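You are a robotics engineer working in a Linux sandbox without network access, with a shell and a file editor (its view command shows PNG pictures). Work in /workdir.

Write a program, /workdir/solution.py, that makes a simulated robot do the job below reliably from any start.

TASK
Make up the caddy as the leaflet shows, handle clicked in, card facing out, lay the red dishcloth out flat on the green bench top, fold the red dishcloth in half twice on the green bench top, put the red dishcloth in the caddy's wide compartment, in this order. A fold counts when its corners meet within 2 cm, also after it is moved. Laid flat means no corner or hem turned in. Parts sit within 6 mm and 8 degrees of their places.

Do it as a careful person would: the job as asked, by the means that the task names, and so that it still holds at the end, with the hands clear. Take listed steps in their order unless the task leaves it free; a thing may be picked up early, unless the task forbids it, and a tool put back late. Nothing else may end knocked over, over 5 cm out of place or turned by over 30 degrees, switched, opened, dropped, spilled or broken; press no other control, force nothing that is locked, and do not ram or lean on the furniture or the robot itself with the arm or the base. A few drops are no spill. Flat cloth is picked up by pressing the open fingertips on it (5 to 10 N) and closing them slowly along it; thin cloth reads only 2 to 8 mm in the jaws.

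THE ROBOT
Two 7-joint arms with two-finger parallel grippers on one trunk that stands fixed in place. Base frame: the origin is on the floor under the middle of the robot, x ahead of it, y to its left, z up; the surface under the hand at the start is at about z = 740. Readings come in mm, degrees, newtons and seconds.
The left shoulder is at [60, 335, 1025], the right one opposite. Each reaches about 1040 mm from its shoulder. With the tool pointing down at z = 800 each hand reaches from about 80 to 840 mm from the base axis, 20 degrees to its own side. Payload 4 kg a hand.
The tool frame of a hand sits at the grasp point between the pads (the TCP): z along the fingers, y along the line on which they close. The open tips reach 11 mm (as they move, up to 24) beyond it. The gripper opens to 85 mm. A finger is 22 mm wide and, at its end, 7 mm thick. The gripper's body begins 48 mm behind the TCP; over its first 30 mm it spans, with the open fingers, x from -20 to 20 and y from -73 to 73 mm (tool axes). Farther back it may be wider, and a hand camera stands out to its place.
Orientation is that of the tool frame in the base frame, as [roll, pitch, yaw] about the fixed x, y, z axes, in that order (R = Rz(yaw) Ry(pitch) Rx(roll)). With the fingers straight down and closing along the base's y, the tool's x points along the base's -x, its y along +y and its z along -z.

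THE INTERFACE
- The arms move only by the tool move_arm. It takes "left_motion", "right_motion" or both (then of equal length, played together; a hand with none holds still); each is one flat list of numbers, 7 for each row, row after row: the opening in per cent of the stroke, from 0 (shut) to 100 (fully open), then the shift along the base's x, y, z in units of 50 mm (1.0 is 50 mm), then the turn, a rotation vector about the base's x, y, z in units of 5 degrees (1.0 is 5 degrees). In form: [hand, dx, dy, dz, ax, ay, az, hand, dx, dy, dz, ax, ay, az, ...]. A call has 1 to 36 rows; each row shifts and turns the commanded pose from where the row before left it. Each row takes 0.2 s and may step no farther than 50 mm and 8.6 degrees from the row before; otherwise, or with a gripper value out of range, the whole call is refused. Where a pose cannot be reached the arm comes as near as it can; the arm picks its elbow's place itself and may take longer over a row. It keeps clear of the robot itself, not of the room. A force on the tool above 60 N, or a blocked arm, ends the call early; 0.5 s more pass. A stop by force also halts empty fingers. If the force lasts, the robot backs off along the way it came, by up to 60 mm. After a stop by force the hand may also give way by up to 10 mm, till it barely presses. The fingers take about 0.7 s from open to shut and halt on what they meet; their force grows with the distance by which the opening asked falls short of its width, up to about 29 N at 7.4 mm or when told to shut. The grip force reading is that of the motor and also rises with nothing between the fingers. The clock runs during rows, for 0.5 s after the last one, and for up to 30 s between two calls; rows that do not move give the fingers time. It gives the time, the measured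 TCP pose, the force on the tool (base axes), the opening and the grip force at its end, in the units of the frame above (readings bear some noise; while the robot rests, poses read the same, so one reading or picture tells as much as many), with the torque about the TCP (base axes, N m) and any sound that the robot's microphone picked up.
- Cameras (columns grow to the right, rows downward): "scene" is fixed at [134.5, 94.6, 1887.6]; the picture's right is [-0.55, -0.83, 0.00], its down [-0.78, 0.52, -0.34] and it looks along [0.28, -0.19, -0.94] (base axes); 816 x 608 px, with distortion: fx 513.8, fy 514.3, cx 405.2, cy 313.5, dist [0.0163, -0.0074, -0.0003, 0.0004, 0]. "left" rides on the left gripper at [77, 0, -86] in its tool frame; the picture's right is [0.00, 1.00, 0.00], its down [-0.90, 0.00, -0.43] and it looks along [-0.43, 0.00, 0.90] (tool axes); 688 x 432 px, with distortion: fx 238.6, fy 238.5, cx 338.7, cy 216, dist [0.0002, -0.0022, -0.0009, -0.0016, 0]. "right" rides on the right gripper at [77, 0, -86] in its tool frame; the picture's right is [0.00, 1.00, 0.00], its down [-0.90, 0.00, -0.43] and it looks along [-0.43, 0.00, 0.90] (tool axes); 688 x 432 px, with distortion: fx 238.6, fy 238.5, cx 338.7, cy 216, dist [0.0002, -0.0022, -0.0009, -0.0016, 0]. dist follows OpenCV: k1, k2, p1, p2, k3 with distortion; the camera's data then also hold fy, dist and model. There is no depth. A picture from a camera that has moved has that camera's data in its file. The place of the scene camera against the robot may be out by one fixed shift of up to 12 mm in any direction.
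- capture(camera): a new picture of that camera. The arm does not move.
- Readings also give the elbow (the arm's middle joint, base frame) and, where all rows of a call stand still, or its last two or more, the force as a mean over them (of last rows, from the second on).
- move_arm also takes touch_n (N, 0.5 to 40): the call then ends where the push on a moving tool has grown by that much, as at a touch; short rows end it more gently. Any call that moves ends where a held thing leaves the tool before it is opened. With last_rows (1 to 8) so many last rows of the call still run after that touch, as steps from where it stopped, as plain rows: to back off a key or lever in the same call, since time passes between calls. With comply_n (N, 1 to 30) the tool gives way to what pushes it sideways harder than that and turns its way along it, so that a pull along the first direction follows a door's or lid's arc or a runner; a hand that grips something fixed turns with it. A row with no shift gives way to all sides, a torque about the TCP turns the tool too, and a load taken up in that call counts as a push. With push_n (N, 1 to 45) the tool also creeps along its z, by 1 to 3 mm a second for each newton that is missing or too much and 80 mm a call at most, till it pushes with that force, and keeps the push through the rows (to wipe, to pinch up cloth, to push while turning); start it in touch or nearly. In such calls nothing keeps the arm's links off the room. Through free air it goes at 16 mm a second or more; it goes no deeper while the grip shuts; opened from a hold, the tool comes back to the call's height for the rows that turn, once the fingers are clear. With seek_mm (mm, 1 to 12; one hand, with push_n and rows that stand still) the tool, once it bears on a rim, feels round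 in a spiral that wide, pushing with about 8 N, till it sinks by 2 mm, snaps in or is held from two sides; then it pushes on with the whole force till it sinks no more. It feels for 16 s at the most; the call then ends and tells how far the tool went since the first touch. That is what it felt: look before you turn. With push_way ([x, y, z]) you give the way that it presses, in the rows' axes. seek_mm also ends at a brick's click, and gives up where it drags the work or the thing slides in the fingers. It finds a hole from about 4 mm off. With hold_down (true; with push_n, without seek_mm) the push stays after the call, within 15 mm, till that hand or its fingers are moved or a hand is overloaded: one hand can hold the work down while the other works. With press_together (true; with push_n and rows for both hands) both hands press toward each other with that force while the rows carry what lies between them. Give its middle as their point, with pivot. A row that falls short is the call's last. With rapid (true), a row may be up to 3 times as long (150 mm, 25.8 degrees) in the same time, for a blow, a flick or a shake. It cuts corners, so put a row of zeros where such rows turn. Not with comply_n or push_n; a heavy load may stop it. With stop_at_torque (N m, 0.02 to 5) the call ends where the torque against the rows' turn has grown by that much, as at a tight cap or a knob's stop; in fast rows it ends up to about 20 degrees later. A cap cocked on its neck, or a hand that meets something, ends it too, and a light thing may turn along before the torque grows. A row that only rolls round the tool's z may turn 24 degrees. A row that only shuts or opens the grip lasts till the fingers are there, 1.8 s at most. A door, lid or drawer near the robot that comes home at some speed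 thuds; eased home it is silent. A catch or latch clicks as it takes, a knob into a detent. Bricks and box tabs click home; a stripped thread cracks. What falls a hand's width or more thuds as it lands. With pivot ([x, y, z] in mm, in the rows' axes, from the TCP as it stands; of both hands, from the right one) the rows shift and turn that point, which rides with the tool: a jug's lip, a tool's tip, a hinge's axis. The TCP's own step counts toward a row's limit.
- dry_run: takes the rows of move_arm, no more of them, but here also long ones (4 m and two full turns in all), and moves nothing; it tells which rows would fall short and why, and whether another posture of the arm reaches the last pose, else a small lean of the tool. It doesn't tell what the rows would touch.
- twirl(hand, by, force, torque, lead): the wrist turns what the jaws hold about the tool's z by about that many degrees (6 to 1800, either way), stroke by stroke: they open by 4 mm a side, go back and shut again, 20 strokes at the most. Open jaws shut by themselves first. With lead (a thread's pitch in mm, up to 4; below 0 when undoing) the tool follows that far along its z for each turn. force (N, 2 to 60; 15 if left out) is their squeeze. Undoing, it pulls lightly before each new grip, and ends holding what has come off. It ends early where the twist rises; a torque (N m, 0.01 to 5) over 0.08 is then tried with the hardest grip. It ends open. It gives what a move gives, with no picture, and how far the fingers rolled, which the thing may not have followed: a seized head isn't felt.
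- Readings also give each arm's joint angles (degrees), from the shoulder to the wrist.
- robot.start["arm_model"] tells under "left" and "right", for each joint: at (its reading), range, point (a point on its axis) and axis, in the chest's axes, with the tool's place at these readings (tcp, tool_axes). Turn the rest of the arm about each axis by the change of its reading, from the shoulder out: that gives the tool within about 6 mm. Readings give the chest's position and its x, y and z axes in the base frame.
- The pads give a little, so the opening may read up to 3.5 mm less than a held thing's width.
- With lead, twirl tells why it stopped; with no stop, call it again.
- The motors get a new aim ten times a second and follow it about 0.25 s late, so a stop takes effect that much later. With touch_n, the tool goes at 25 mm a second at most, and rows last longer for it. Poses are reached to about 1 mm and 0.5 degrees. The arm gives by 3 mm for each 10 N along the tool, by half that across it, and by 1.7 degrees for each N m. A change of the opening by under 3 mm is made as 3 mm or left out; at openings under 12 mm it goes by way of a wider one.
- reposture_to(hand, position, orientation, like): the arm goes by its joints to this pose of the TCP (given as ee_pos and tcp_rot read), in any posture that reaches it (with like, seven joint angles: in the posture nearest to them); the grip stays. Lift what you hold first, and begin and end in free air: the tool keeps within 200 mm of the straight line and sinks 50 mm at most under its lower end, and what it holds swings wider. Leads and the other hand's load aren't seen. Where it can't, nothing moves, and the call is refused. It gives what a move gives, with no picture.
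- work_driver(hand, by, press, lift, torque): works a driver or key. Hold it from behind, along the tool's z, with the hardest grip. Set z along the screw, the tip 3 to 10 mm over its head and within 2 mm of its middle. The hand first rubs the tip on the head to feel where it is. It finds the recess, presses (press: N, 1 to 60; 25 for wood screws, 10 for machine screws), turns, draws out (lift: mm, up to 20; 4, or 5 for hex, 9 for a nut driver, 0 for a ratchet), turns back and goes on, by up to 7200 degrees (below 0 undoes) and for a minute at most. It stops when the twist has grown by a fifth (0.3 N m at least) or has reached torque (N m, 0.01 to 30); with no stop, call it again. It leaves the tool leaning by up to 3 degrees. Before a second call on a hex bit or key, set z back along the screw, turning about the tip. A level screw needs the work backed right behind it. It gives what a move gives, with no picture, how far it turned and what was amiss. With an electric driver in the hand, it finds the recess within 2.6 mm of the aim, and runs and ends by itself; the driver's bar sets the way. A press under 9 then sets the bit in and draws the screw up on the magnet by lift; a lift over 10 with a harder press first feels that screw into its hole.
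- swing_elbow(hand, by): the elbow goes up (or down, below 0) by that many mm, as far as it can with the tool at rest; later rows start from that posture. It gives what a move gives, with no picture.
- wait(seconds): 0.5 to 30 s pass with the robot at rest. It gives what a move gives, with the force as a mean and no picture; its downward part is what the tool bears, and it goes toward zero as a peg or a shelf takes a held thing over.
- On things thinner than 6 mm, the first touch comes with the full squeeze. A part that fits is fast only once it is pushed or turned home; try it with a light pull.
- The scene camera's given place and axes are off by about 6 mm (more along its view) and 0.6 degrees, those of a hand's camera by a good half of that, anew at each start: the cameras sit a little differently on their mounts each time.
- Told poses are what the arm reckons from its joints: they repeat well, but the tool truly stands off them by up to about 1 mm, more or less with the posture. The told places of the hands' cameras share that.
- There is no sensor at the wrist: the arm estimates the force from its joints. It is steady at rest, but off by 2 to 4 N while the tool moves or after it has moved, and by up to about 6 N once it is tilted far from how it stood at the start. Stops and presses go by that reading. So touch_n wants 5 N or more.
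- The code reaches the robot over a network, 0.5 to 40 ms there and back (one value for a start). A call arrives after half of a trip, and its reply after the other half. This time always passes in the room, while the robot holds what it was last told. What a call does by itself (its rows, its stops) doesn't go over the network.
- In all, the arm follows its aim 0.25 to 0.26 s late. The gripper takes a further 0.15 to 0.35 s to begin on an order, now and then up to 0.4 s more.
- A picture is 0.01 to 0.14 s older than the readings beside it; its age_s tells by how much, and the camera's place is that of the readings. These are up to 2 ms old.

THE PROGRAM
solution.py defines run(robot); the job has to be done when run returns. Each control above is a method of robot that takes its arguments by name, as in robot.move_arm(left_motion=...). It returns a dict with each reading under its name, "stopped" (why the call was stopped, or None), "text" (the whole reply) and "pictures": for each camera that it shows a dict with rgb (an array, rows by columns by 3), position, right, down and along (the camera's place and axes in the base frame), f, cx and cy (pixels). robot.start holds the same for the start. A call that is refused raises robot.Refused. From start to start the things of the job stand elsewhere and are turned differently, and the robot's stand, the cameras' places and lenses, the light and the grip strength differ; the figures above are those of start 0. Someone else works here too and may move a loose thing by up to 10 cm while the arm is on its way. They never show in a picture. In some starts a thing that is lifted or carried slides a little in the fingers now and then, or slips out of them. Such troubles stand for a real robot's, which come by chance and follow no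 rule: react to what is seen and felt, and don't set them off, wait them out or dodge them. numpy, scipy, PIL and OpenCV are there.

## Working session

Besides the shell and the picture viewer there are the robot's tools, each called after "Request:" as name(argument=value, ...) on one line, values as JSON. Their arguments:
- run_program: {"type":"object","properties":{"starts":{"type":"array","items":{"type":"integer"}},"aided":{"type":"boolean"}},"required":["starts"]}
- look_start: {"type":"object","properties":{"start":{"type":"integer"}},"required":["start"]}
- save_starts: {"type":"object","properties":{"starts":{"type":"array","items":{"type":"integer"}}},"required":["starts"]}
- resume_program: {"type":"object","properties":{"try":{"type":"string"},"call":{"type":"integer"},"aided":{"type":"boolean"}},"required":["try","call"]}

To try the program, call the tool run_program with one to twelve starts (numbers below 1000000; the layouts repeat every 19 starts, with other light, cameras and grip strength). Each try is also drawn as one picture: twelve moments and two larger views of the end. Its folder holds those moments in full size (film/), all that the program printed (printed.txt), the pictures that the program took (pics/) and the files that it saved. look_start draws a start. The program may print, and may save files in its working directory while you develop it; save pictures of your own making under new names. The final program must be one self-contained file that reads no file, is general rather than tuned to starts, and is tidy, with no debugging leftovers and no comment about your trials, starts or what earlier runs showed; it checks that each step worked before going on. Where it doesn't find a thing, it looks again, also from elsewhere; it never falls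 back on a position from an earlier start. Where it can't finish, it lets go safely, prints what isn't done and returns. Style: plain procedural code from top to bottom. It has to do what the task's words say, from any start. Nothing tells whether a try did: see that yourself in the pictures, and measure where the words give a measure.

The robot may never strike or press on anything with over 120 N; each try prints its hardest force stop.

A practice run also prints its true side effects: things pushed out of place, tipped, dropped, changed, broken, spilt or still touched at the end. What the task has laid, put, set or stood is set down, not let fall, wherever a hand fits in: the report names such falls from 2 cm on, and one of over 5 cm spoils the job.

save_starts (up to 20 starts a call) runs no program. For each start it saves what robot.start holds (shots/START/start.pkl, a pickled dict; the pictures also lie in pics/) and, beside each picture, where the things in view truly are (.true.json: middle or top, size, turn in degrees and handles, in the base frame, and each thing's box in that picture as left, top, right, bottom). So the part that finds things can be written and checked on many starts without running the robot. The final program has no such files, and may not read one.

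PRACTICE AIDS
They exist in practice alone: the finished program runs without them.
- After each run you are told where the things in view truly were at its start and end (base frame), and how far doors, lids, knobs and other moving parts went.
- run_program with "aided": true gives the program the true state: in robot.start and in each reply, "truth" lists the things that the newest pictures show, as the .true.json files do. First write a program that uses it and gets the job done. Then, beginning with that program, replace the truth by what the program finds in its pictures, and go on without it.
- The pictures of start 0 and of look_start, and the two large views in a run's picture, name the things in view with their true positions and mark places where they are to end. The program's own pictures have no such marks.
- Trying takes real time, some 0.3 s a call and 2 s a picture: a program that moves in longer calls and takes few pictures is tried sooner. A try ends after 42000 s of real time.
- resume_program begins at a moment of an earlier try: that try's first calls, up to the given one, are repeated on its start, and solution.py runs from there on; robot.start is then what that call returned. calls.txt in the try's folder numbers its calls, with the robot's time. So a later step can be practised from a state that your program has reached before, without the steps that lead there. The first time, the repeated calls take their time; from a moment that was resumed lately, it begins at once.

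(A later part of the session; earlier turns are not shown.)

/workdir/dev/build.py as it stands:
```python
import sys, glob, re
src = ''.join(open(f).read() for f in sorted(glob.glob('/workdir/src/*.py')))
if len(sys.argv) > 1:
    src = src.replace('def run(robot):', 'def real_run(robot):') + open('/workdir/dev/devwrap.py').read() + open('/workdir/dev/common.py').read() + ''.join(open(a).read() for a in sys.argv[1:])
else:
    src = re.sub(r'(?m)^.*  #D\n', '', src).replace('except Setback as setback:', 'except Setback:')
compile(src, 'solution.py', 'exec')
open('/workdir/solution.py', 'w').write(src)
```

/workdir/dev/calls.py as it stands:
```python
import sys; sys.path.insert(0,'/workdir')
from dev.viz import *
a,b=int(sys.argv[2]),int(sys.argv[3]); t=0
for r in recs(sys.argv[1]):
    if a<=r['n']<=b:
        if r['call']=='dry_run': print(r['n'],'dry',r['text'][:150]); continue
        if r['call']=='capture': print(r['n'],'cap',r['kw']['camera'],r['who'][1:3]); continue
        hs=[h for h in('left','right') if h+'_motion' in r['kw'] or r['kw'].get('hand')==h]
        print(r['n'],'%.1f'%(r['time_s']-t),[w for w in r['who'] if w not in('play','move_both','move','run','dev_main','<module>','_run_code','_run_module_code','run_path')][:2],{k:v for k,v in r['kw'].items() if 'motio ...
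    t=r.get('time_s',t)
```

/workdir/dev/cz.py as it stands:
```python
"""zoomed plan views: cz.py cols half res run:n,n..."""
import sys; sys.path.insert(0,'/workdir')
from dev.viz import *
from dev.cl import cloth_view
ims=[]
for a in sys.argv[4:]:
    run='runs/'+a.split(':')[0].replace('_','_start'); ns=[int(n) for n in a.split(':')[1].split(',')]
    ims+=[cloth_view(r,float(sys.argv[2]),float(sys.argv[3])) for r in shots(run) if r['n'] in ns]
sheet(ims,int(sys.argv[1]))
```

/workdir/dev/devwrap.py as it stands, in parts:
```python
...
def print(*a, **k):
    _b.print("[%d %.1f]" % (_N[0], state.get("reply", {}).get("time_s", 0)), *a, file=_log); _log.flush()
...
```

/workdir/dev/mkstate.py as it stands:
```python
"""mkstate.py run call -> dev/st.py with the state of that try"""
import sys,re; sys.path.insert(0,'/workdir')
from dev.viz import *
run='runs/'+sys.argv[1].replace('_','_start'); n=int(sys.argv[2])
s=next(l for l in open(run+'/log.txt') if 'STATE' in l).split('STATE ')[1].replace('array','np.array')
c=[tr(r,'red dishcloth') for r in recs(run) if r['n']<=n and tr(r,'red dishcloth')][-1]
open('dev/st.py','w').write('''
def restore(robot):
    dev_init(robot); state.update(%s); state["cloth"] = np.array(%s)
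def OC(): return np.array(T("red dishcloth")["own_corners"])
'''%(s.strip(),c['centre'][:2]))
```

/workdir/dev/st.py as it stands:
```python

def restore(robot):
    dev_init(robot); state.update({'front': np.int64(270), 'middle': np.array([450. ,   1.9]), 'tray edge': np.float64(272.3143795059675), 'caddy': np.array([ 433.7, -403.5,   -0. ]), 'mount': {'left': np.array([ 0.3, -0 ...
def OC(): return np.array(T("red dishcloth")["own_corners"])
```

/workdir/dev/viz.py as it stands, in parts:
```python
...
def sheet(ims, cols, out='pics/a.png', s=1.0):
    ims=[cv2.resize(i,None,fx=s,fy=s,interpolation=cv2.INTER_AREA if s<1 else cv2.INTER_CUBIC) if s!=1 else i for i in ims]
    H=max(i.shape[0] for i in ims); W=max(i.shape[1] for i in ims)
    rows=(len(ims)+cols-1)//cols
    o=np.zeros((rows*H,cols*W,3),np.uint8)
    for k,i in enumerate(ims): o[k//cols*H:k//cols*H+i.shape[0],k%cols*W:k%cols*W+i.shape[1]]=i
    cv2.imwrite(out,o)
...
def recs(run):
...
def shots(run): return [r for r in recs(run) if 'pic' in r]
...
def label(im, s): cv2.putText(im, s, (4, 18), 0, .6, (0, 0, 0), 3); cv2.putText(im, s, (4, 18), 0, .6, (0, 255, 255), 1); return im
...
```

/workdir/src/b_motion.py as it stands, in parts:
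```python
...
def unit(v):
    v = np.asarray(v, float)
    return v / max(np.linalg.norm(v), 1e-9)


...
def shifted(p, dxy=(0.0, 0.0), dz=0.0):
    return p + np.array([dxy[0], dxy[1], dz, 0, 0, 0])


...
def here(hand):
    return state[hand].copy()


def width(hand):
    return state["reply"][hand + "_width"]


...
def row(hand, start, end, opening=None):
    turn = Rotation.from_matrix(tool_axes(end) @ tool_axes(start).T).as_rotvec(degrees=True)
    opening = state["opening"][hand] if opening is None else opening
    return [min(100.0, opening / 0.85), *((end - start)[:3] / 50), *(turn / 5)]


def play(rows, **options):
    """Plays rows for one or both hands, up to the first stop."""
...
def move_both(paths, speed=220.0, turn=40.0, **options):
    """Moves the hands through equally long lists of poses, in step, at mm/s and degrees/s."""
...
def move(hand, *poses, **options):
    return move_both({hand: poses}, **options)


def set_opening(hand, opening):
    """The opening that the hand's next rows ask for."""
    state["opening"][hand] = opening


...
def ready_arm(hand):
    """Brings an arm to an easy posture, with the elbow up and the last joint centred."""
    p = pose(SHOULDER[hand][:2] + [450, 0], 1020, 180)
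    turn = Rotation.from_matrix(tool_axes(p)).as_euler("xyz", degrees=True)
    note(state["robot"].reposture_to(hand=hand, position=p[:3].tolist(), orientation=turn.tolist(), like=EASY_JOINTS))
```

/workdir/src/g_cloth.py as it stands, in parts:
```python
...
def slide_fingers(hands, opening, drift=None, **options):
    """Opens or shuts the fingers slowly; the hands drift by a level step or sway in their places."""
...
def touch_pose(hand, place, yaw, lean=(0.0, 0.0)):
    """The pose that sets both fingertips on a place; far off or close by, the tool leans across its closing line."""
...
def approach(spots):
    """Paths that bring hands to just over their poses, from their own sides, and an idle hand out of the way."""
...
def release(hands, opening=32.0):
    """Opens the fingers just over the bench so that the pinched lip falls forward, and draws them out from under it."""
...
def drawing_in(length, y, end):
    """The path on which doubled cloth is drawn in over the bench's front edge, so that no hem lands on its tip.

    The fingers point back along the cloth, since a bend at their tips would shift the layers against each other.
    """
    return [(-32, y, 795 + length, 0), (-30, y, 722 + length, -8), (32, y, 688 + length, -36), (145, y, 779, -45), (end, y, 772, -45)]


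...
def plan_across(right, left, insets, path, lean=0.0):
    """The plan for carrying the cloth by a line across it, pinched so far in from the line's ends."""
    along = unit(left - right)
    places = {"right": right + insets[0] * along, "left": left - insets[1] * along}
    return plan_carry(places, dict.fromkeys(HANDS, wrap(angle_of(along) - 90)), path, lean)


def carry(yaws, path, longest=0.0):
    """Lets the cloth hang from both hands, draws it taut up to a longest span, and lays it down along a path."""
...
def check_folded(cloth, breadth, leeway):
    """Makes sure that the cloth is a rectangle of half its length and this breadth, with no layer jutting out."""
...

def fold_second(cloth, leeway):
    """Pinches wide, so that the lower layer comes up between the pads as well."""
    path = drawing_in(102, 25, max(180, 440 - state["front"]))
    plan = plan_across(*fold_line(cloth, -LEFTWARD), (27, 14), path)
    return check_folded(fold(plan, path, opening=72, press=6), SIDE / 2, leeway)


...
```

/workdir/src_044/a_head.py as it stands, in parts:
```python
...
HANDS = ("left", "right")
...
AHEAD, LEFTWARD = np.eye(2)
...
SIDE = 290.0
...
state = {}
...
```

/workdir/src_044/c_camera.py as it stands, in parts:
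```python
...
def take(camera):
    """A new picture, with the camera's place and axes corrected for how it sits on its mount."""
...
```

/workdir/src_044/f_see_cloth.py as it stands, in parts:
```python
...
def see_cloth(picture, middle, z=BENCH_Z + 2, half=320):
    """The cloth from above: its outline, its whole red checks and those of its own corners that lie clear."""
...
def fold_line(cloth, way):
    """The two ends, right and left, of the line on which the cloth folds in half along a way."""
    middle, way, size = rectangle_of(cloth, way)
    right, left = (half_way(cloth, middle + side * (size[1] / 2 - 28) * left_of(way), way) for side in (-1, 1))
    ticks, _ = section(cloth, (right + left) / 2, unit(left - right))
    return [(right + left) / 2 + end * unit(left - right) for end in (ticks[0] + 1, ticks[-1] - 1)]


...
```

```bash
cd /workdir; python dev/f3.py 044 | cut -c4-230
```

```text
 55 r TR TL LR LL: dist [149. 148. 149. 143.] z [ 6. 10.  0.  2.] along [-15. -21. -16. -24.] moved [33. 28. 32. 26.] hang [143. 141. 145. 141.] w 4.3 4.1 x [-0.  1. -0. -0.] y [ 2. -3.  0.  0.] 14
 56 r TR TL LR LL: dist [150. 147. 153. 142.] z [3. 8. 0. 5.] along [-14. -25. -12. -27.] moved [34. 25. 31. 23.] hang [140. 142. 157. 143.] w 4.8 4.4 x [  4.   2. -10.   2.] y [  5. -11.  13.  -8.] 27
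 56 r TR TL LR LL: dist [147. 148. 147. 142.] z [ 3. 13.  0. 12.] along [-16. -17. -16. -19.] moved [30. 43. 26. 32.] hang [130. 141. 141. 139.] w 4.4 4.0 x [ 9. -3. -3. -3.] y [-4.  1. -2.  4.] 21
 58 r TR TL LR LL: dist [147. 148. 153. 142.] z [2. 6. 0. 2.] along [-12. -24. -11. -25.] moved [30. 28. 27. 25.] hang [139. 138. 159. 140.] w 4.0 4.0 x [  6.   2. -12.   3.] y [-9.  5. -4.  8.] 20
 58 r TR TL LR LL: dist [142. 149. 142. 153.] z [3. 5. 2. 0.] along [ -4. -14. -28. -15.] moved [33. 32. 33. 22.] hang [129. 141. 130. 157.] w 7.2 4.4 x [ 79. -25. -15. -40.] y [-2. -0. -6.  9.] 120
 58 r TR TL LR LL: dist [143. 149. 145. 151.] z [8. 2. 0. 0.] along [-20. -19. -22. -22.] moved [29. 30. 22. 23.] hang [136. 139. 156. 173.] w 2.9 2.9 x [ 25.  18. -22. -20.] y [-29. -30.  34.  26.] 79
 58 r TR TL LR LL: dist [147. 142. 151. 146.] z [7. 5. 0. 0.] along [-14. -19. -17. -21.] moved [31. 43. 31. 30.] hang [139. 136. 145. 144.] w 4.8 4.8 x [ 2.  0.  0. -4.] y [ 1.  0. -2.  0.] 8
 59 r TR TL LR LL: dist [152. 144. 151. 146.] z [1. 7. 0. 0.] along [-19. -18. -19. -21.] moved [35. 30. 34. 29.] hang [139. 139. 143. 143.] w 4.8 4.5 x [ 5. -3.  3. -6.] y [-4.  3. -1.  1.] 13
 61 r TR TL LR LL: dist [152. 146. 147. 148.] z [1. 2. 0. 0.] along [-17. -20. -18. -23.] moved [34. 31. 33. 30.] hang [139. 139. 142. 145.] w 4.0 4.0 x [ 3. -3.  1. -2.] y [-2.  3.  0. -1.] 9
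 62 r TR TL LR LL: dist [146. 148. 151. 144.] z [9. 1. 4. 0.] along [-19. -20. -23. -22.] moved [31. 29. 27. 28.] hang [136. 138. 158. 138.] w 4.5 4.5 x [  4.   4. -14.   6.] y [ 0. -6. 10. -6.] 25
 63 r TR TL LR LL: dist [126. 133. 131. 130.] z [2. 3. 0. 0.] along [-28. -29. -32. -29.] moved [-2.  1. -3.  2.] hang [155. 157. 166. 163.] w 2.9 2.9 x [ 3.  1. -3. -2.] y [-6. -0. -3. 10.] 17
 63 r TR TL LR LL: dist [148. 145. 151. 144.] z [2. 2. 0. 2.] along [-18. -19. -20. -22.] moved [33. 28. 29. 29.] hang [141. 138. 163. 142.] w 11.5 4.7 x [  4.   7. -15.   3.] y [-1. -5. 12. -7.] 28
 63 r TR TL LR LL: dist [144. 134. 147. 133.] z [3. 2. 2. 0.] along [-16. -25. -17. -25.] moved [36. 33. 29. 30.] hang [140. 126. 178. 164.] w 10.8 10.4 x [ 16.  30. -31. -16.] y [-26. -38.  47.  18.] 105
 63 r TR TL LR LL: dist [144. 141. 139. 155.] z [15. 19.  0.  1.] along [-16. -13. -26. -20.] moved [31. 29. 31. 27.] hang [134. 129. 143. 153.] w 11.5 4.3 x [  1.  10.  -1. -10.] y [ 0.  2. -4.  0.] 28
 63 r TR TL LR LL: dist [142. 142. 142.  87.] z [5. 1. 0. 0.] along [ -5. -21.  -8.  10.] moved [39. 29. 37. 21.] hang [128. 138. 131. 151.] w 5.0 4.7 x [  9.  -1.   9. -16.] y [ -5. -11.  -9.  26.] 43
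 64 r TR TL LR LL: dist [149. 141. 144. 151.] z [3. 2. 0. 0.] along [-19. -18. -21. -19.] moved [32. 31. 32. 31.] hang [140. 123. 145. 139.] w 4.4 4.4 x [  8.  10.   6. -24.] y [-10.  -3.  -8.  22.] 46
 64 r TR TL LR LL: dist [143. 149. 150. 143.] z [2. 4. 0. 0.] along [-15. -18. -17. -18.] moved [24. 27. 25. 25.] hang [134. 142. 159. 141.] w 12.7 4.0 x [  5.   5. -15.   5.] y [-2. -8. 16. -6.] 31
 64 r TR TL LR LL: dist [142. 144. 151. 142.] z [17. 11.  0.  5.] along [ -8. -24. -19. -21.] moved [33. 25. 29. 25.] hang [130. 138. 144. 137.] w 6.0 4.0 x [ 3.  0. -1. -2.] y [ 0. -2. -1.  3.] 16
 66 r TR TL LR LL: dist [147. 148. 151. 144.] z [2. 2. 0. 0.] along [-20. -23. -21. -23.] moved [34. 29. 26. 28.] hang [135. 140. 155. 138.] w 4.5 4.5 x [  9.   0. -12.   3.] y [-9.  6. -5.  9.] 21
 66 r TR TL LR LL: dist [149. 148. 152. 144.] z [2. 4. 0. 0.] along [-10. -22. -14. -24.] moved [33. 44. 30. 32.] hang [142. 124. 159. 143.] w 4.5 4.0 x [  1.  17. -15.  -2.] y [  6. -16.  10.  -0.] 42
 66 r TR TL LR LL: dist [148. 145. 147. 148.] z [2. 2. 0. 0.] along [-14. -19. -12. -21.] moved [38. 28. 35. 27.] hang [137. 138. 145. 144.] w 4.8 4.8 x [ 3.  0. -1. -3.] y [-2.  4.  2. -2.] 8
```

```bash
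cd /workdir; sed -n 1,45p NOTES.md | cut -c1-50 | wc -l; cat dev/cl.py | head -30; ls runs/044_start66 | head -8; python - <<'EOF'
import sys; sys.path.insert(0,'/workdir')
from dev.viz import *
R=recs('runs/044_start66')
r=[r for r in R if r['n']==300][0]
print({k:(v if k!='truth' else None) for k,v in r.items() if k not in ('kw','text')})
print(tr(r,'red dishcloth'))
EOF
```

```text
45
"""sheet of plan views of the hand pictures with true corners: cl.py run... """
import sys; sys.path.insert(0,'/workdir')
from dev.viz import *
def cloth_view(r, half=230, res=1.25):
    p=pic(r); c=tr(r,'red dishcloth')
    if not c: return label(cv2.resize(bgr(p),(int(2*half/res),)*2),str(r['n']))
    oc=np.array(c['own_corners']); m=np.array(c['centre']); im=ortho(p,m,half,res=res)
    for i,q in enumerate(oc):
        u=(int((m[1]+half-q[1])/res),int((m[0]+half-q[0])/res)); cv2.circle(im,u,3,(255,0,0),1); cv2.putText(im,'%d:%d'%(i,q[2]-740),(u[0]+4,u[1]-4),0,.4,(255,0,0),1)
    return label(im,'%s %d %.2f'%(r['file'].split('/')[-2][4:],r['n'],c['lies_open']))
if __name__=='__main__':
    cols=int(sys.argv[1]); ims=[]
    for run in sys.argv[2:]:
        a=[cloth_view(r) for r in shots(run) if r['kw']['camera']!='scene']
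        ims+=a+[a[0]*0]*(-len(a)%cols)
    sheet(ims,cols)
calls.txt
film
film.png
log.txt
p004.png
p006.png
p008.png
p010.png
{'stopped': None, 'time_s': 574.6, 'left_ee_pos': [482.6, 79.8, 930.3], 'left_tcp_rot': [179.9, 11.2, 90.1], 'left_wrist_force': [-1.8, 0.6, 1.1], 'left_moment': [-0.33, -0.17, -0.07], 'left_width': 31.7, 'left_grasp_force': 0.0, 'left_joint angles': [8.1, 29.9, -24.2, 93.2, 2.5, 53.6, -120.3], 'left_elbow': [266.9, 306.9, 1391.1], 'right_ee_pos': [420.5, -535.8, 999.7], 'right_tcp_rot': [-179.9, -0.2, -28.9], 'right_wrist_force': [0.9, 0.2, 0.1], 'right_moment': [-0.19, 0.1, -0.01], 'right_width': 32.3, 'right_grasp_force': 0.0, 'right_joint angles': [-72.5, 31.1, -66.4, 93.6, 29.3, 74.7, -27.7], 'right_elbow': [115.0, -535.0, 1387.9], "right joints allow a turn about the tool's z of": [170.0, -240.0], 'chest position': [0.0, 0.1, 1024.9], 'chest axes': [[1.0, 0.0, 0.0], [0.0, 1.0, 0.0], [0.0, 0.0, 1.0]], 'truth': None, 'call': 'move_arm', 'n': 300, 'wall': 1798639016.0935166, 'who': ['play', 'move_both', 'move', 'travel', 'go_to', 'rest', 'view_cloth']}
{'name': 'red dishcloth', 'centre': [376.0, 10.0, 744.0], 'corners': [[293.0, 73.0, 741.0], [300.0, -68.0, 741.0], [459.0, -50.0, 752.0], [444.0, 89.0, 753.0]], 'top_z': 757.0, 'own_corners': [[313.0, -58.0, 748.0], [321.0, -72.0, 741.0], [300.0, -68.0, 741.0], [315.0, -54.0, 744.0]], 'lies_open': 0.28}
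```

```bash
cd /workdir; cat > dev/v10.py <<'EOF'
"""close-ups after the fold-2 pinch: v10.py cols scale run:k ..."""
import sys; sys.path.insert(0,'/workdir')
from dev.viz import *
ims=[]
for a in sys.argv[3:]:
    run,ks=a.split(':'); S=[r for r in shots('runs/'+run.replace('_','_start')) if 'fold_second' in r['who'] and 'view_cloth' not in r['who']]
    for k in ks.split(','):
        r=S[int(k)]; im=cv2.imread(r['file'])[235:335,270:410]
        im=cv2.resize(im,None,fx=float(sys.argv[2]),fy=float(sys.argv[2]),interpolation=cv2.INTER_CUBIC)
        im=(255*(im/255.)**0.7).astype(np.uint8)
        ims.append(label(im,run+' '+k))
sheet(ims,int(sys.argv[1]))
EOF
python dev/v10.py 4 2.6 044_55:0 044_59:0 044_61:0 044_66:2,0,1 044_56:0 044_58:0 044_62:0 044_63:1 044_64:0,1
```

```text
(no output)
```

View /workdir/pics/a.png

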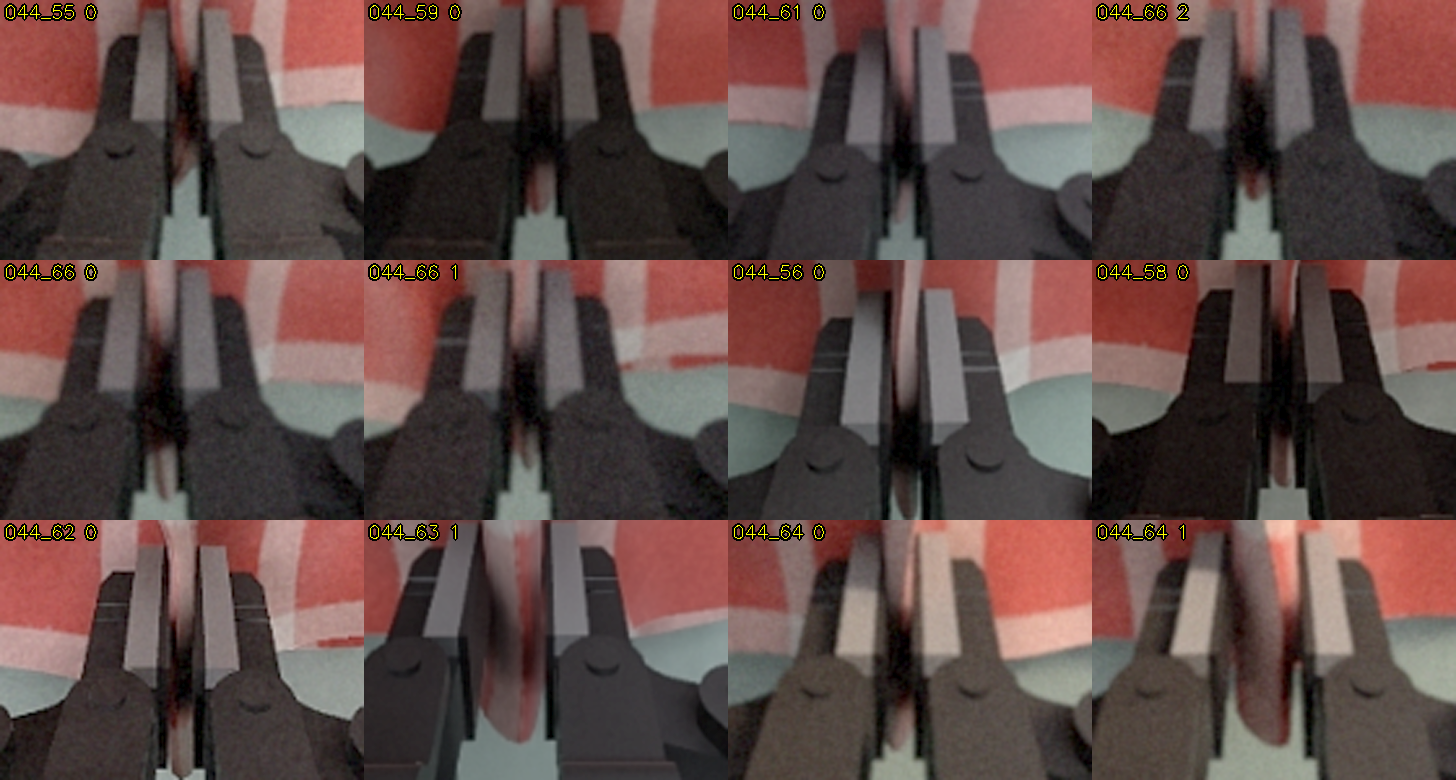

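```bash
cd /workdir; cat > dev/f5.py <<'EOF'
"""lateral offset of lower minus top layer through fold 1"""
import sys,glob; sys.path.insert(0,'/workdir')
from dev.viz import *
np.set_printoptions(precision=0,suppress=True,linewidth=200)
oc=lambda r: np.array(tr(r,'red dishcloth')['own_corners'])
for run in sys.argv[1:]:
  for d in sorted(glob.glob('/workdir/runs/%s_start*'%run)):
    R=recs(d)
    for k,r in enumerate(R):
        if r['call']!='move_arm' or 'slide_fingers' not in r['who'] or 'pinch' not in r['who'] or 'fold_first' not in r['who']: continue
        a=oc(R[k-3]); top=np.argsort(a[:,0])[:2]; low=np.argsort(a[:,0])[2:]
        top=top[np.argsort(a[top,1])]; low=low[np.argsort(a[low,1])]
        seq=[R[k-1]]+[q for q in R[k:k+12] if q['call']=='move_arm' and 'fold_first' in q['who']][:7]
        o=[]
        for i,q in enumerate(seq):
            if i<6: u=np.array(q['left_ee_pos'][:2])-q['right_ee_pos'][:2]; u/=np.linalg.norm(u)
            c=oc(q); e=(c[low,:2]-c[top,:2])@u; o.append('%3.0f,%3.0f'%tuple(e))
        h=seq[4]; z=h['left_ee_pos'][2]-oc(h)[:,2]
        print(run,d[-2:],'top',top,'low',low,' | '.join(o),'hang',z[top],z[low], 'span %.0f'%np.linalg.norm(np.array(h['left_ee_pos'])-h['right_ee_pos']))
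EOF
echo "flat | closed | lift22 | lifted | at edge | laid | opened | left"; python dev/f5.py 042 044 | cut -c2-
```

```text
flat | closed | lift22 | lifted | at edge | laid | opened | left
42 31 top [0 3] low [1 2]  -2, -1 |  -3,  1 |  -4,  0 |  -2,  1 |  -4, -1 |  -3,  1 |  -3,  1 |  -3,  1 hang [156. 152.] [155. 156.] span 260
42 33 top [0 3] low [1 2]   4,  3 |   3,  2 |   6,  3 |   4,  3 |   4,  3 |   3,  3 |   3,  2 |   3,  2 hang [159. 156.] [159. 154.] span 258
42 33 top [1 0] low [2 3]  -4, -7 |  -5, -6 |  -2, -5 |  -7, -6 |  -7, -5 |  -6, -3 |  -5, -4 |  -5, -4 hang [158. 158.] [160. 156.] span 260
42 34 top [1 0] low [2 3]  -7, -3 |  -5, -5 |  -5, -5 |  -5, -7 |  -5, -7 |  -5, -4 |  -4, -5 |  -4, -5 hang [157. 157.] [159. 153.] span 260
42 35 top [3 2] low [0 1]  -2, -4 |  -2, -2 |  -1, -1 |  -7, -4 |  -9, -4 |  -2, -1 |  -3, -1 |  -3, -1 hang [153. 152.] [158. 144.] span 258
42 36 top [1 0] low [2 3]  -3, -4 |  -6, -6 |  -9,-10 |  -8, -8 |  -9, -9 |  -5, -5 |  -6, -4 |  -6, -4 hang [158. 150.] [157. 156.] span 263
42 37 top [0 3] low [1 2]   5,  5 |   5,  8 |   6,  7 |   5,  8 |   5,  7 |   5,  5 |   4,  6 |   4,  6 hang [158. 155.] [155. 158.] span 256
42 38 top [1 0] low [2 3]  -2,  1 |   1,  3 |   5,  1 |   0, -2 |   2, -2 |   1,  0 |   1,  0 |   1,  0 hang [142. 158.] [152. 156.] span 259
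42 39 top [0 3] low [1 2]  -0, -1 |  -1, -1 |   1,  2 |   2,  3 |   3,  2 |   2,  2 |   2,  2 |   2,  2 hang [159. 154.] [155. 157.] span 261
42 40 top [0 3] low [1 2]   2,  9 |   3,  9 |   3,  8 |   1,  6 |   1,  7 |   1,  6 |   1,  7 |   1,  7 hang [155. 157.] [155. 156.] span 259
42 41 top [1 0] low [2 3]  -2,-12 |  -1,-13 |  -2,-14 |  -3,-13 |  -4,-12 |  -2, -6 |  -2, -5 |  -2, -5 hang [157. 154.] [157. 148.] span 257
42 42 top [0 3] low [1 2]   8,  3 |   5,  5 |   5,  4 |   6,  4 |   6,  5 |   5,  2 |   5,  2 |   5,  2 hang [160. 156.] [156. 156.] span 256
44 55 top [1 0] low [2 3]   4, -5 |  -1, -9 |  -2,-11 |  -1,-11 |  -2,-12 |  -0, -6 |  -0, -5 |  -0, -5 hang [159. 153.] [156. 155.] span 261
44 56 top [1 0] low [2 3]  -4,-33 |  -6,-13 |  -6,-10 |  -5,-14 |  -6,-14 |  -3, -4 |  -3, -5 |  -3, -5 hang [158. 157.] [153. 158.] span 256
44 56 top [3 2] low [0 1]   0, -6 |  -0, -8 |  -0, -7 |   1, -8 |   0, -9 |  -1, -7 |   0, -6 |   0, -6 hang [157. 156.] [151. 151.] span 259
44 58 top [1 0] low [2 3]  -7, -6 |  -9, -7 |  -8, -7 | -10, -2 | -10, -3 |  -7, -6 |  -6, -6 |  -6, -6 hang [152. 158.] [155. 156.] span 256
44 58 top [1 2] low [0 3]  -1, -6 |  -6, -6 |  -2, -2 | -20, -1 | -27, -2 |  -2,  3 |  -1,  4 |  -1,  4 hang [140. 156.] [158. 152.] span 259
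44 58 top [0 1] low [3 2]   3,  2 |   3,  3 |   2,  1 |   0,  2 |  -1,  3 |  -2,  2 |  -2,  2 |  -2,  2 hang [154. 155.] [152. 157.] span 260
44 58 top [3 0] low [2 1]   2,  5 |  -3,  3 |  -4,  3 |  -6,  3 |  -4,  3 |  -3,  4 |  -4,  4 |  -4,  4 hang [157. 156.] [156. 157.] span 259
44 59 top [2 1] low [3 0]   2, -0 |   2,  2 |   1,  2 |  -1,  2 |   0,  3 |   1,  2 |   1,  2 |   1,  2 hang [159. 158.] [157. 157.] span 260
44 61 top [0 3] low [1 2]   6,  0 |   4,  4 |   6,  5 |   6,  6 |   6,  5 |   5,  3 |   5,  2 |   5,  2 hang [158. 154.] [156. 156.] span 258
44 62 top [1 0] low [2 3]  -7, -9 |  -7, -6 |  -6, -6 |  -6, -7 |  -6, -6 |  -6, -4 |  -5, -4 |  -5, -4 hang [157. 156.] [157. 156.] span 261
44 63 top [1 0] low [2 3]  -6, -7 |  -6, -5 |  -5, -4 |  -8, -4 |  -8, -5 |  -6, -4 |  -6, -4 |  -6, -4 hang [150. 158.] [155. 156.] span 259
44 63 top [3 2] low [0 1]  -2, -2 |  -4, -3 |  -4, -2 |  -5, -2 |  -5, -2 |  -3, -2 |  -3, -1 |  -3, -1 hang [157. 153.] [157. 155.] span 261
44 63 top [3 2] low [0 1]  -3, -3 |  -4, -4 |  -4, -4 |  -4, -3 |  -4, -3 |  -2, -1 |  -2, -1 |  -2, -1 hang [156. 158.] [156. 156.] span 259
44 63 top [0 1] low [3 2]   2, 10 |   6, 13 |  14, 18 |   8, 26 |   7, 25 |   6, 14 |   5, 14 |   5, 14 hang [148. 144.] [156. 152.] span 261
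44 63 top [1 2] low [0 3]  -7,-16 |  -5,-10 |  -4, -7 |  -1,-10 |  -2, -8 |   0,-54 |   1,-54 |   1,-54 hang [159. 154.] [156. 127.] span 259
44 64 top [0 3] low [1 2]   6, 10 |   5, 10 |   5, 10 |   5, 24 |   4, 24 |   5, 11 |   5, 10 |   5, 10 hang [158. 150.] [155. 154.] span 260
44 64 top [3 0] low [2 1] -13, -6 | -17,  1 | -14,  2 | -18,  1 | -21,  3 | -17,  6 | -16,  6 | -16,  6 hang [118. 156.] [156. 158.] span 257
44 64 top [3 2] low [0 1]  -2, -9 |  -6, -9 |  -6, -8 | -15, -6 | -12, -7 |  -6, -6 |  -7, -6 |  -7, -6 hang [150. 157.] [154. 154.] span 257
44 64 top [3 0] low [2 1] -16,-18 | -22,-19 | -19,-17 | -30,-14 | -29,-14 | -19,-13 | -19,-13 | -19,-13 hang [127. 157.] [152. 143.] span 261
44 64 top [1 0] low [2 3]  -7, -5 |  -9, -4 | -10, -5 |  -6, -9 |  -4, -9 |  -8, -2 |  -8, -2 |  -8, -2 hang [145. 155.] [156. 149.] span 260
44 66 top [1 0] low [2 3]  -3,-11 |  -5, -9 |  -4,-10 |  -4, -8 |  -3, -8 |  -4, -4 |  -4, -4 |  -4, -4 hang [158. 158.] [158. 155.] span 259
44 66 top [3 0] low [2 1]  -4, -9 |  -6, -7 |  -6, -7 |  -4, -7 |  -2, -7 |  -4, -5 |  -3, -4 |  -3, -4 hang [152. 157.] [156. 157.] span 257
44 66 top [2 3] low [1 0]   5,  6 |   4,  6 |   3,  5 |   0,  7 |  -0,  8 |   1,  3 |   1,  3 |   1,  3 hang [156. 154.] [149. 155.] span 260
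```

```bash
cd /workdir
python dev/mkstate.py 044_58 251; cat dev/st.py | cut -c1-400; python dev/calls.py runs/044_start58 249 268 | cut -c1-200; python dev/cz.py 2 175 0.6 044_58:251,267
```

```text
def restore(robot):
    dev_init(robot); state.update({'front': np.int64(227), 'middle': np.array([407. , -84.2]), 'tray edge': np.float64(156.39902838692166), 'caddy': np.array([ 393.9, -459.9,   -0.5]), 'mount': {'left': np.array([-2. ,  2.8, -3.8, -0.2, -0.1,  0. ]), 'right': np.array([-1.1,  3.4,  3.6, -0.1, -0.2,  0.1])}, 'tray': np.array([433.3, 267.5,   0.3]), 'right end': np.int64(-635)}); state["cloth"] = np
def OC(): return np.array(T("red dishcloth")["own_corners"])
249 3.1 ['travel', 'go_to'] {} r n13 [420.5, -535.2, 1000.4] w31.5 F[0.1, -0.9, -1.5] j 
250 3.6 ['travel', 'go_to'] {} l n15 [395.1, -14.6, 1000.0] w85.1 F[1.9, 0.3, -0.4] j 
251 cap left ['look', 'view_cloth']
252 dry every row is in reach
253 dry every row is in reach
254 4.8 ['pinch', 'fold'] {} l n17 [466.2, -15.4, 787.6] w72.4 F[-0.1, -1.0, -0.4] j r n17 [354.5, -10.8, 788.2] w71.6 F[-1.5, -0.6, 1.0] j 
255 1.7 ['pinch', 'fold'] {'touch_n': 10} l n6 [465.6, -15.6, 761.3] w72.4 F[-1.0, -1.6, 2.9] j r n6 [354.1, -12.5, 761.0] w71.6 F[-1.5, -0.9, 1.4] j 
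256 1.1 ['pinch', 'fold'] {'push_n': 6} l n3 [464.9, -16.5, 759.3] w72.4 F[1.9, -0.7, 2.6] j r n3 [354.3, -12.0, 759.9] w72.4 F[-1.9, -1.1, 5.4] j 
257 4.9 ['slide_fingers', 'pinch'] {'push_n': 6} l n20 [465.9, -16.6, 767.7] w6.1 F[1.6, -1.8, 6.9] j r n20 [354.3, -10.8, 768.1] w4.0 F[-1.6, -1.2, 6.2] j 
258 0.9 ['pinch', 'fold'] {} l n2 [464.9, -15.0, 784.6] w5.5 F[0.3, -1.9, -2.7] j r n2 [352.9, -10.9, 787.8] w4.0 F[0.0, -0.6, -0.7] j 
259 cap right ['fold', 'fold_second']
260 3.6 ['carry', 'fold'] {} l n15 [407.1, 41.5, 897.2] w4.8 F[1.2, -1.7, -0.7] j r n15 [407.7, -70.7, 897.6] w4.0 F[0.1, 0.7, -1.4] j 
261 1.9 ['carry', 'fold'] {} l n7 [195.9, 79.9, 897.4] w4.8 F[1.7, -1.0, 0.0] j r n7 [193.9, -30.4, 896.1] w4.0 F[0.6, -1.3, -0.6] j 
262 3.5 ['carry', 'fold'] {} l n15 [439.3, 80.9, 771.6] w4.0 F[0.7, -1.0, -0.1] j r n15 [439.9, -29.7, 771.8] w4.0 F[0.0, 0.3, -2.1] j 
263 1.5 ['release', 'fold'] {} l n5 [445.7, 80.1, 784.4] w31.9 F[-1.0, 0.9, -4.6] j r n5 [446.6, -30.1, 785.1] w31.9 F[0.6, 1.6, -2.8] j 
264 2.9 ['release', 'fold'] {} l n8 [482.4, 80.8, 929.0] w31.9 F[0.7, -0.7, -0.1] j r n8 [481.8, -29.4, 929.6] w31.9 F[0.3, -1.3, -0.5] j 
265 4.3 ['travel', 'go_to'] {} r n18 [420.9, -535.4, 1000.2] w31.9 F[-0.1, 0.7, -0.3] j 
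266 3.5 ['travel', 'go_to'] {} l n15 [355.4, 25.9, 1000.6] w85.1 F[0.6, -0.1, 0.5] j 
267 cap left ['look', 'view_cloth']
268 1.8 ['travel', 'withdraw'] {} l n5 [355.3, 116.5, 1000.6] w60.0 F[1.9, -1.1, -0.7] j 
```

View /workdir/pics/a.png

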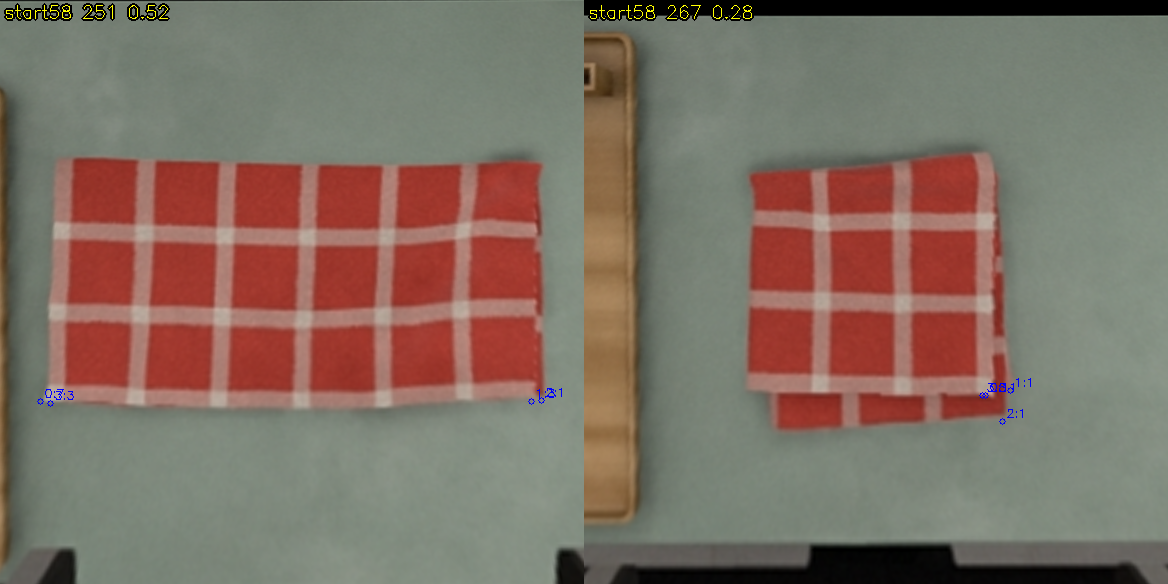

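```bash
cd /workdir; python dev/cz.py 5 105 0.72 044_56:247,385 044_62:303 044_63:549 044_64:373,547 044_66:302,402 042_36:285 042_39:299 042_34:269 044_58:553 044_55:270 044_59:287 044_61:266
```

```text
(no output)
```

View /workdir/pics/a.png

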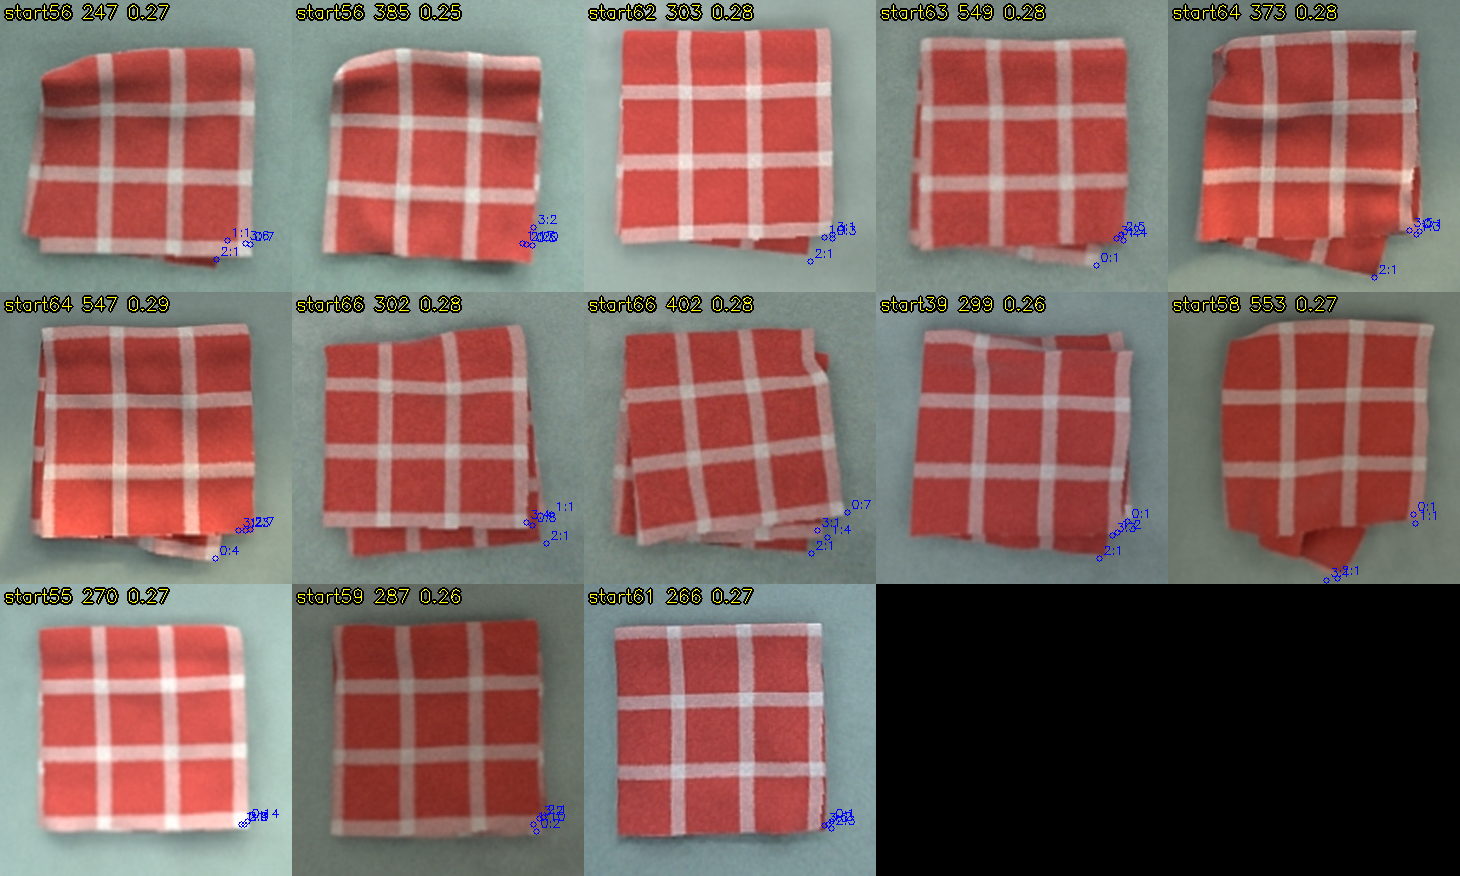

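```bash
cd /workdir; cat > dev/e32.py <<'EOF'
def report(tag, hand="right"):
    c = OC(); print(tag, "w", width("left"), width("right"), "z %.1f %.1f" % (here("left")[2], here("right")[2]), "y", c[:, 1], "x", c[:, 0], "hang", here(hand)[2] - c[:, 2])
def finish(plan, path):
    move_both({h: [shifted(here(h), dz=22)] for h in HANDS}, speed=60); report("lifted")
    state["holds"].update({h: 0.5 for h in HANDS})
    carry(plan[1], path); release(HANDS)
    state["cloth"] = np.array([state["front"] + path[-1][0] - 60, path[-1][1]])
    c = OC(); print("SPREAD %.0f" % max(np.linalg.norm(a - b) for a in c for b in c))
    try: check_folded(view_cloth(z=1000), SIDE / 2, 12)
    except Setback: pass
def variant_c(cloth, inset=60, second=34, press=4):
    path = drawing_in(102, 25, max(180, 440 - state["front"]))
    right, left = fold_line(cloth, -LEFTWARD)
    plan = plan_across(right, left, (27, 14), path); spots = plan[0]
    far, near = sorted(HANDS, key=lambda h: -spots[h][0])
    along = unit(left - right)
    p = touch_pose(far, left - inset * along, spots[far][3])
    set_opening(far, 72); report("before")
    move_both(approach({far: p}))
    move(far, shifted(p, dz=4 - 30 / 4.5), speed=25, touch_n=10)
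    play({far: [row(far, here(far), here(far))] * 3}, push_n=6)
    slide_fingers([far], 0, None, push_n=6); report("pre-pinch"); take(far)
    set_opening(far, 24)
    move(far, shifted(here(far), dz=4), shifted(here(far), dz=8), speed=10)
    move(far, shifted(here(far), dz=60), speed=100); report("let go"); take(far)
    for h in HANDS: set_opening(h, second)
    paths = approach(spots); paths[far] = [here(far), shifted(here(far), 40 * along, 30), paths[far][2], paths[far][3]]
    move_both(paths); take(near)
    move_both({h: [shifted(p, dz=5)] for h, p in spots.items()}, speed=25, touch_n=10); report("astride")
    if press:
        play({h: [row(h, here(h), here(h))] * 3 for h in spots}, push_n=press)
        slide_fingers(list(spots), 0, None, push_n=press)
    else:
        slide_fingers(list(spots), 0)
    report("closed"); take(near)
    finish(plan, path)
def dev_main(robot):
    restore(robot)
    cloth = view_cloth(z=1000)
    exec(VARIANT, globals(), {"cloth": cloth})
EOF
echo 'VARIANT = "variant_c(cloth)"' > dev/var.py
cat > dev/e32m.py <<'EOF'
import sys; sys.path.insert(0, '/workdir')
import dev.viz as V
def dev_main(robot):
    global view_cloth
    restore(robot)
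    for h in HANDS: ready_arm(h)
    r = next(r for r in V.shots('/workdir/runs/044_start58') if r['n'] == 251)
    cloth = see_cloth(V.pic(r), np.array(V.tr(r, 'red dishcloth')['centre'][:2]))
    view_cloth = lambda *a, **k: cloth
    exec(VARIANT, globals(), {"cloth": cloth})
EOF
python dev/build.py dev/st.py dev/e32.py dev/var.py dev/e32m.py; python dev/mock.py 1 14 | cut -c1-150; python dev/build.py dev/st.py dev/e32.py dev/var.py
```

```text
[7 10.6] pre-pinch w 2.5 85.0 z 765.0 1000.0 y [108.  -2. -30.  84.] x [432. 371. 437. 591.] hang [258. 250. 235. 259.]
[10 13.0] let go w 24.0 85.0 z 833.0 1000.0 y [108.  -2. -30.  84.] x [432. 371. 437. 591.] hang [258. 250. 235. 259.]
[14 18.2] astride w 34.0 34.0 z 769.0 769.0 y [108.  -2. -30.  84.] x [432. 371. 437. 591.] hang [27. 19.  4. 28.]
[16 21.8] closed w 2.5 2.5 z 769.0 769.0 y [108.  -2. -30.  84.] x [432. 371. 437. 591.] hang [27. 19.  4. 28.]
[18 22.7] lifted w 2.5 2.5 z 791.0 791.0 y [108.  -2. -30.  84.] x [432. 371. 437. 591.] hang [49. 41. 26. 50.]
[20 27.7] hangs [(array([195. ,  79.5, 897. , 270. ,   0. , -11.1]), 2.5), (array([195. , -29.5, 897. , 270. ,  -0. ,  11.1]), 2.5)]
[20 27.7]       cloth 432,108,2 371,-2,10 437,-30,25 591,84,1 d [126, 73, 193, 160, 139, 236] open 0.32
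[21 31.2] laid [(array([440. ,  79.5, 772. , 270. , -45. , -11.1]), 2.5), (array([440. , -29.5, 772. , 270. , -45. ,  11.1]), 2.5)]
[21 31.2]       cloth 432,108,2 371,-2,10 437,-30,25 591,84,1 d [126, 73, 193, 160, 139, 236] open 0.32
[23 34.8] SPREAD 236
[23 34.8] juts [np.float64(8.166666666666664), 0]
[23 34.8] FOLDED [150.8 299.2] 2.05 jut 8.2
[23 34.8]       cloth 432,108,2 371,-2,10 437,-30,25 591,84,1 d [126, 73, 193, 160, 139, 236] open 0.32
[23 34.8] juts [np.float64(8.166666666666664), 0]
  dry rows 13 length 1188 turn 153
  dry rows 13 length 1193 turn 154
sim time 34.800000000000004
```

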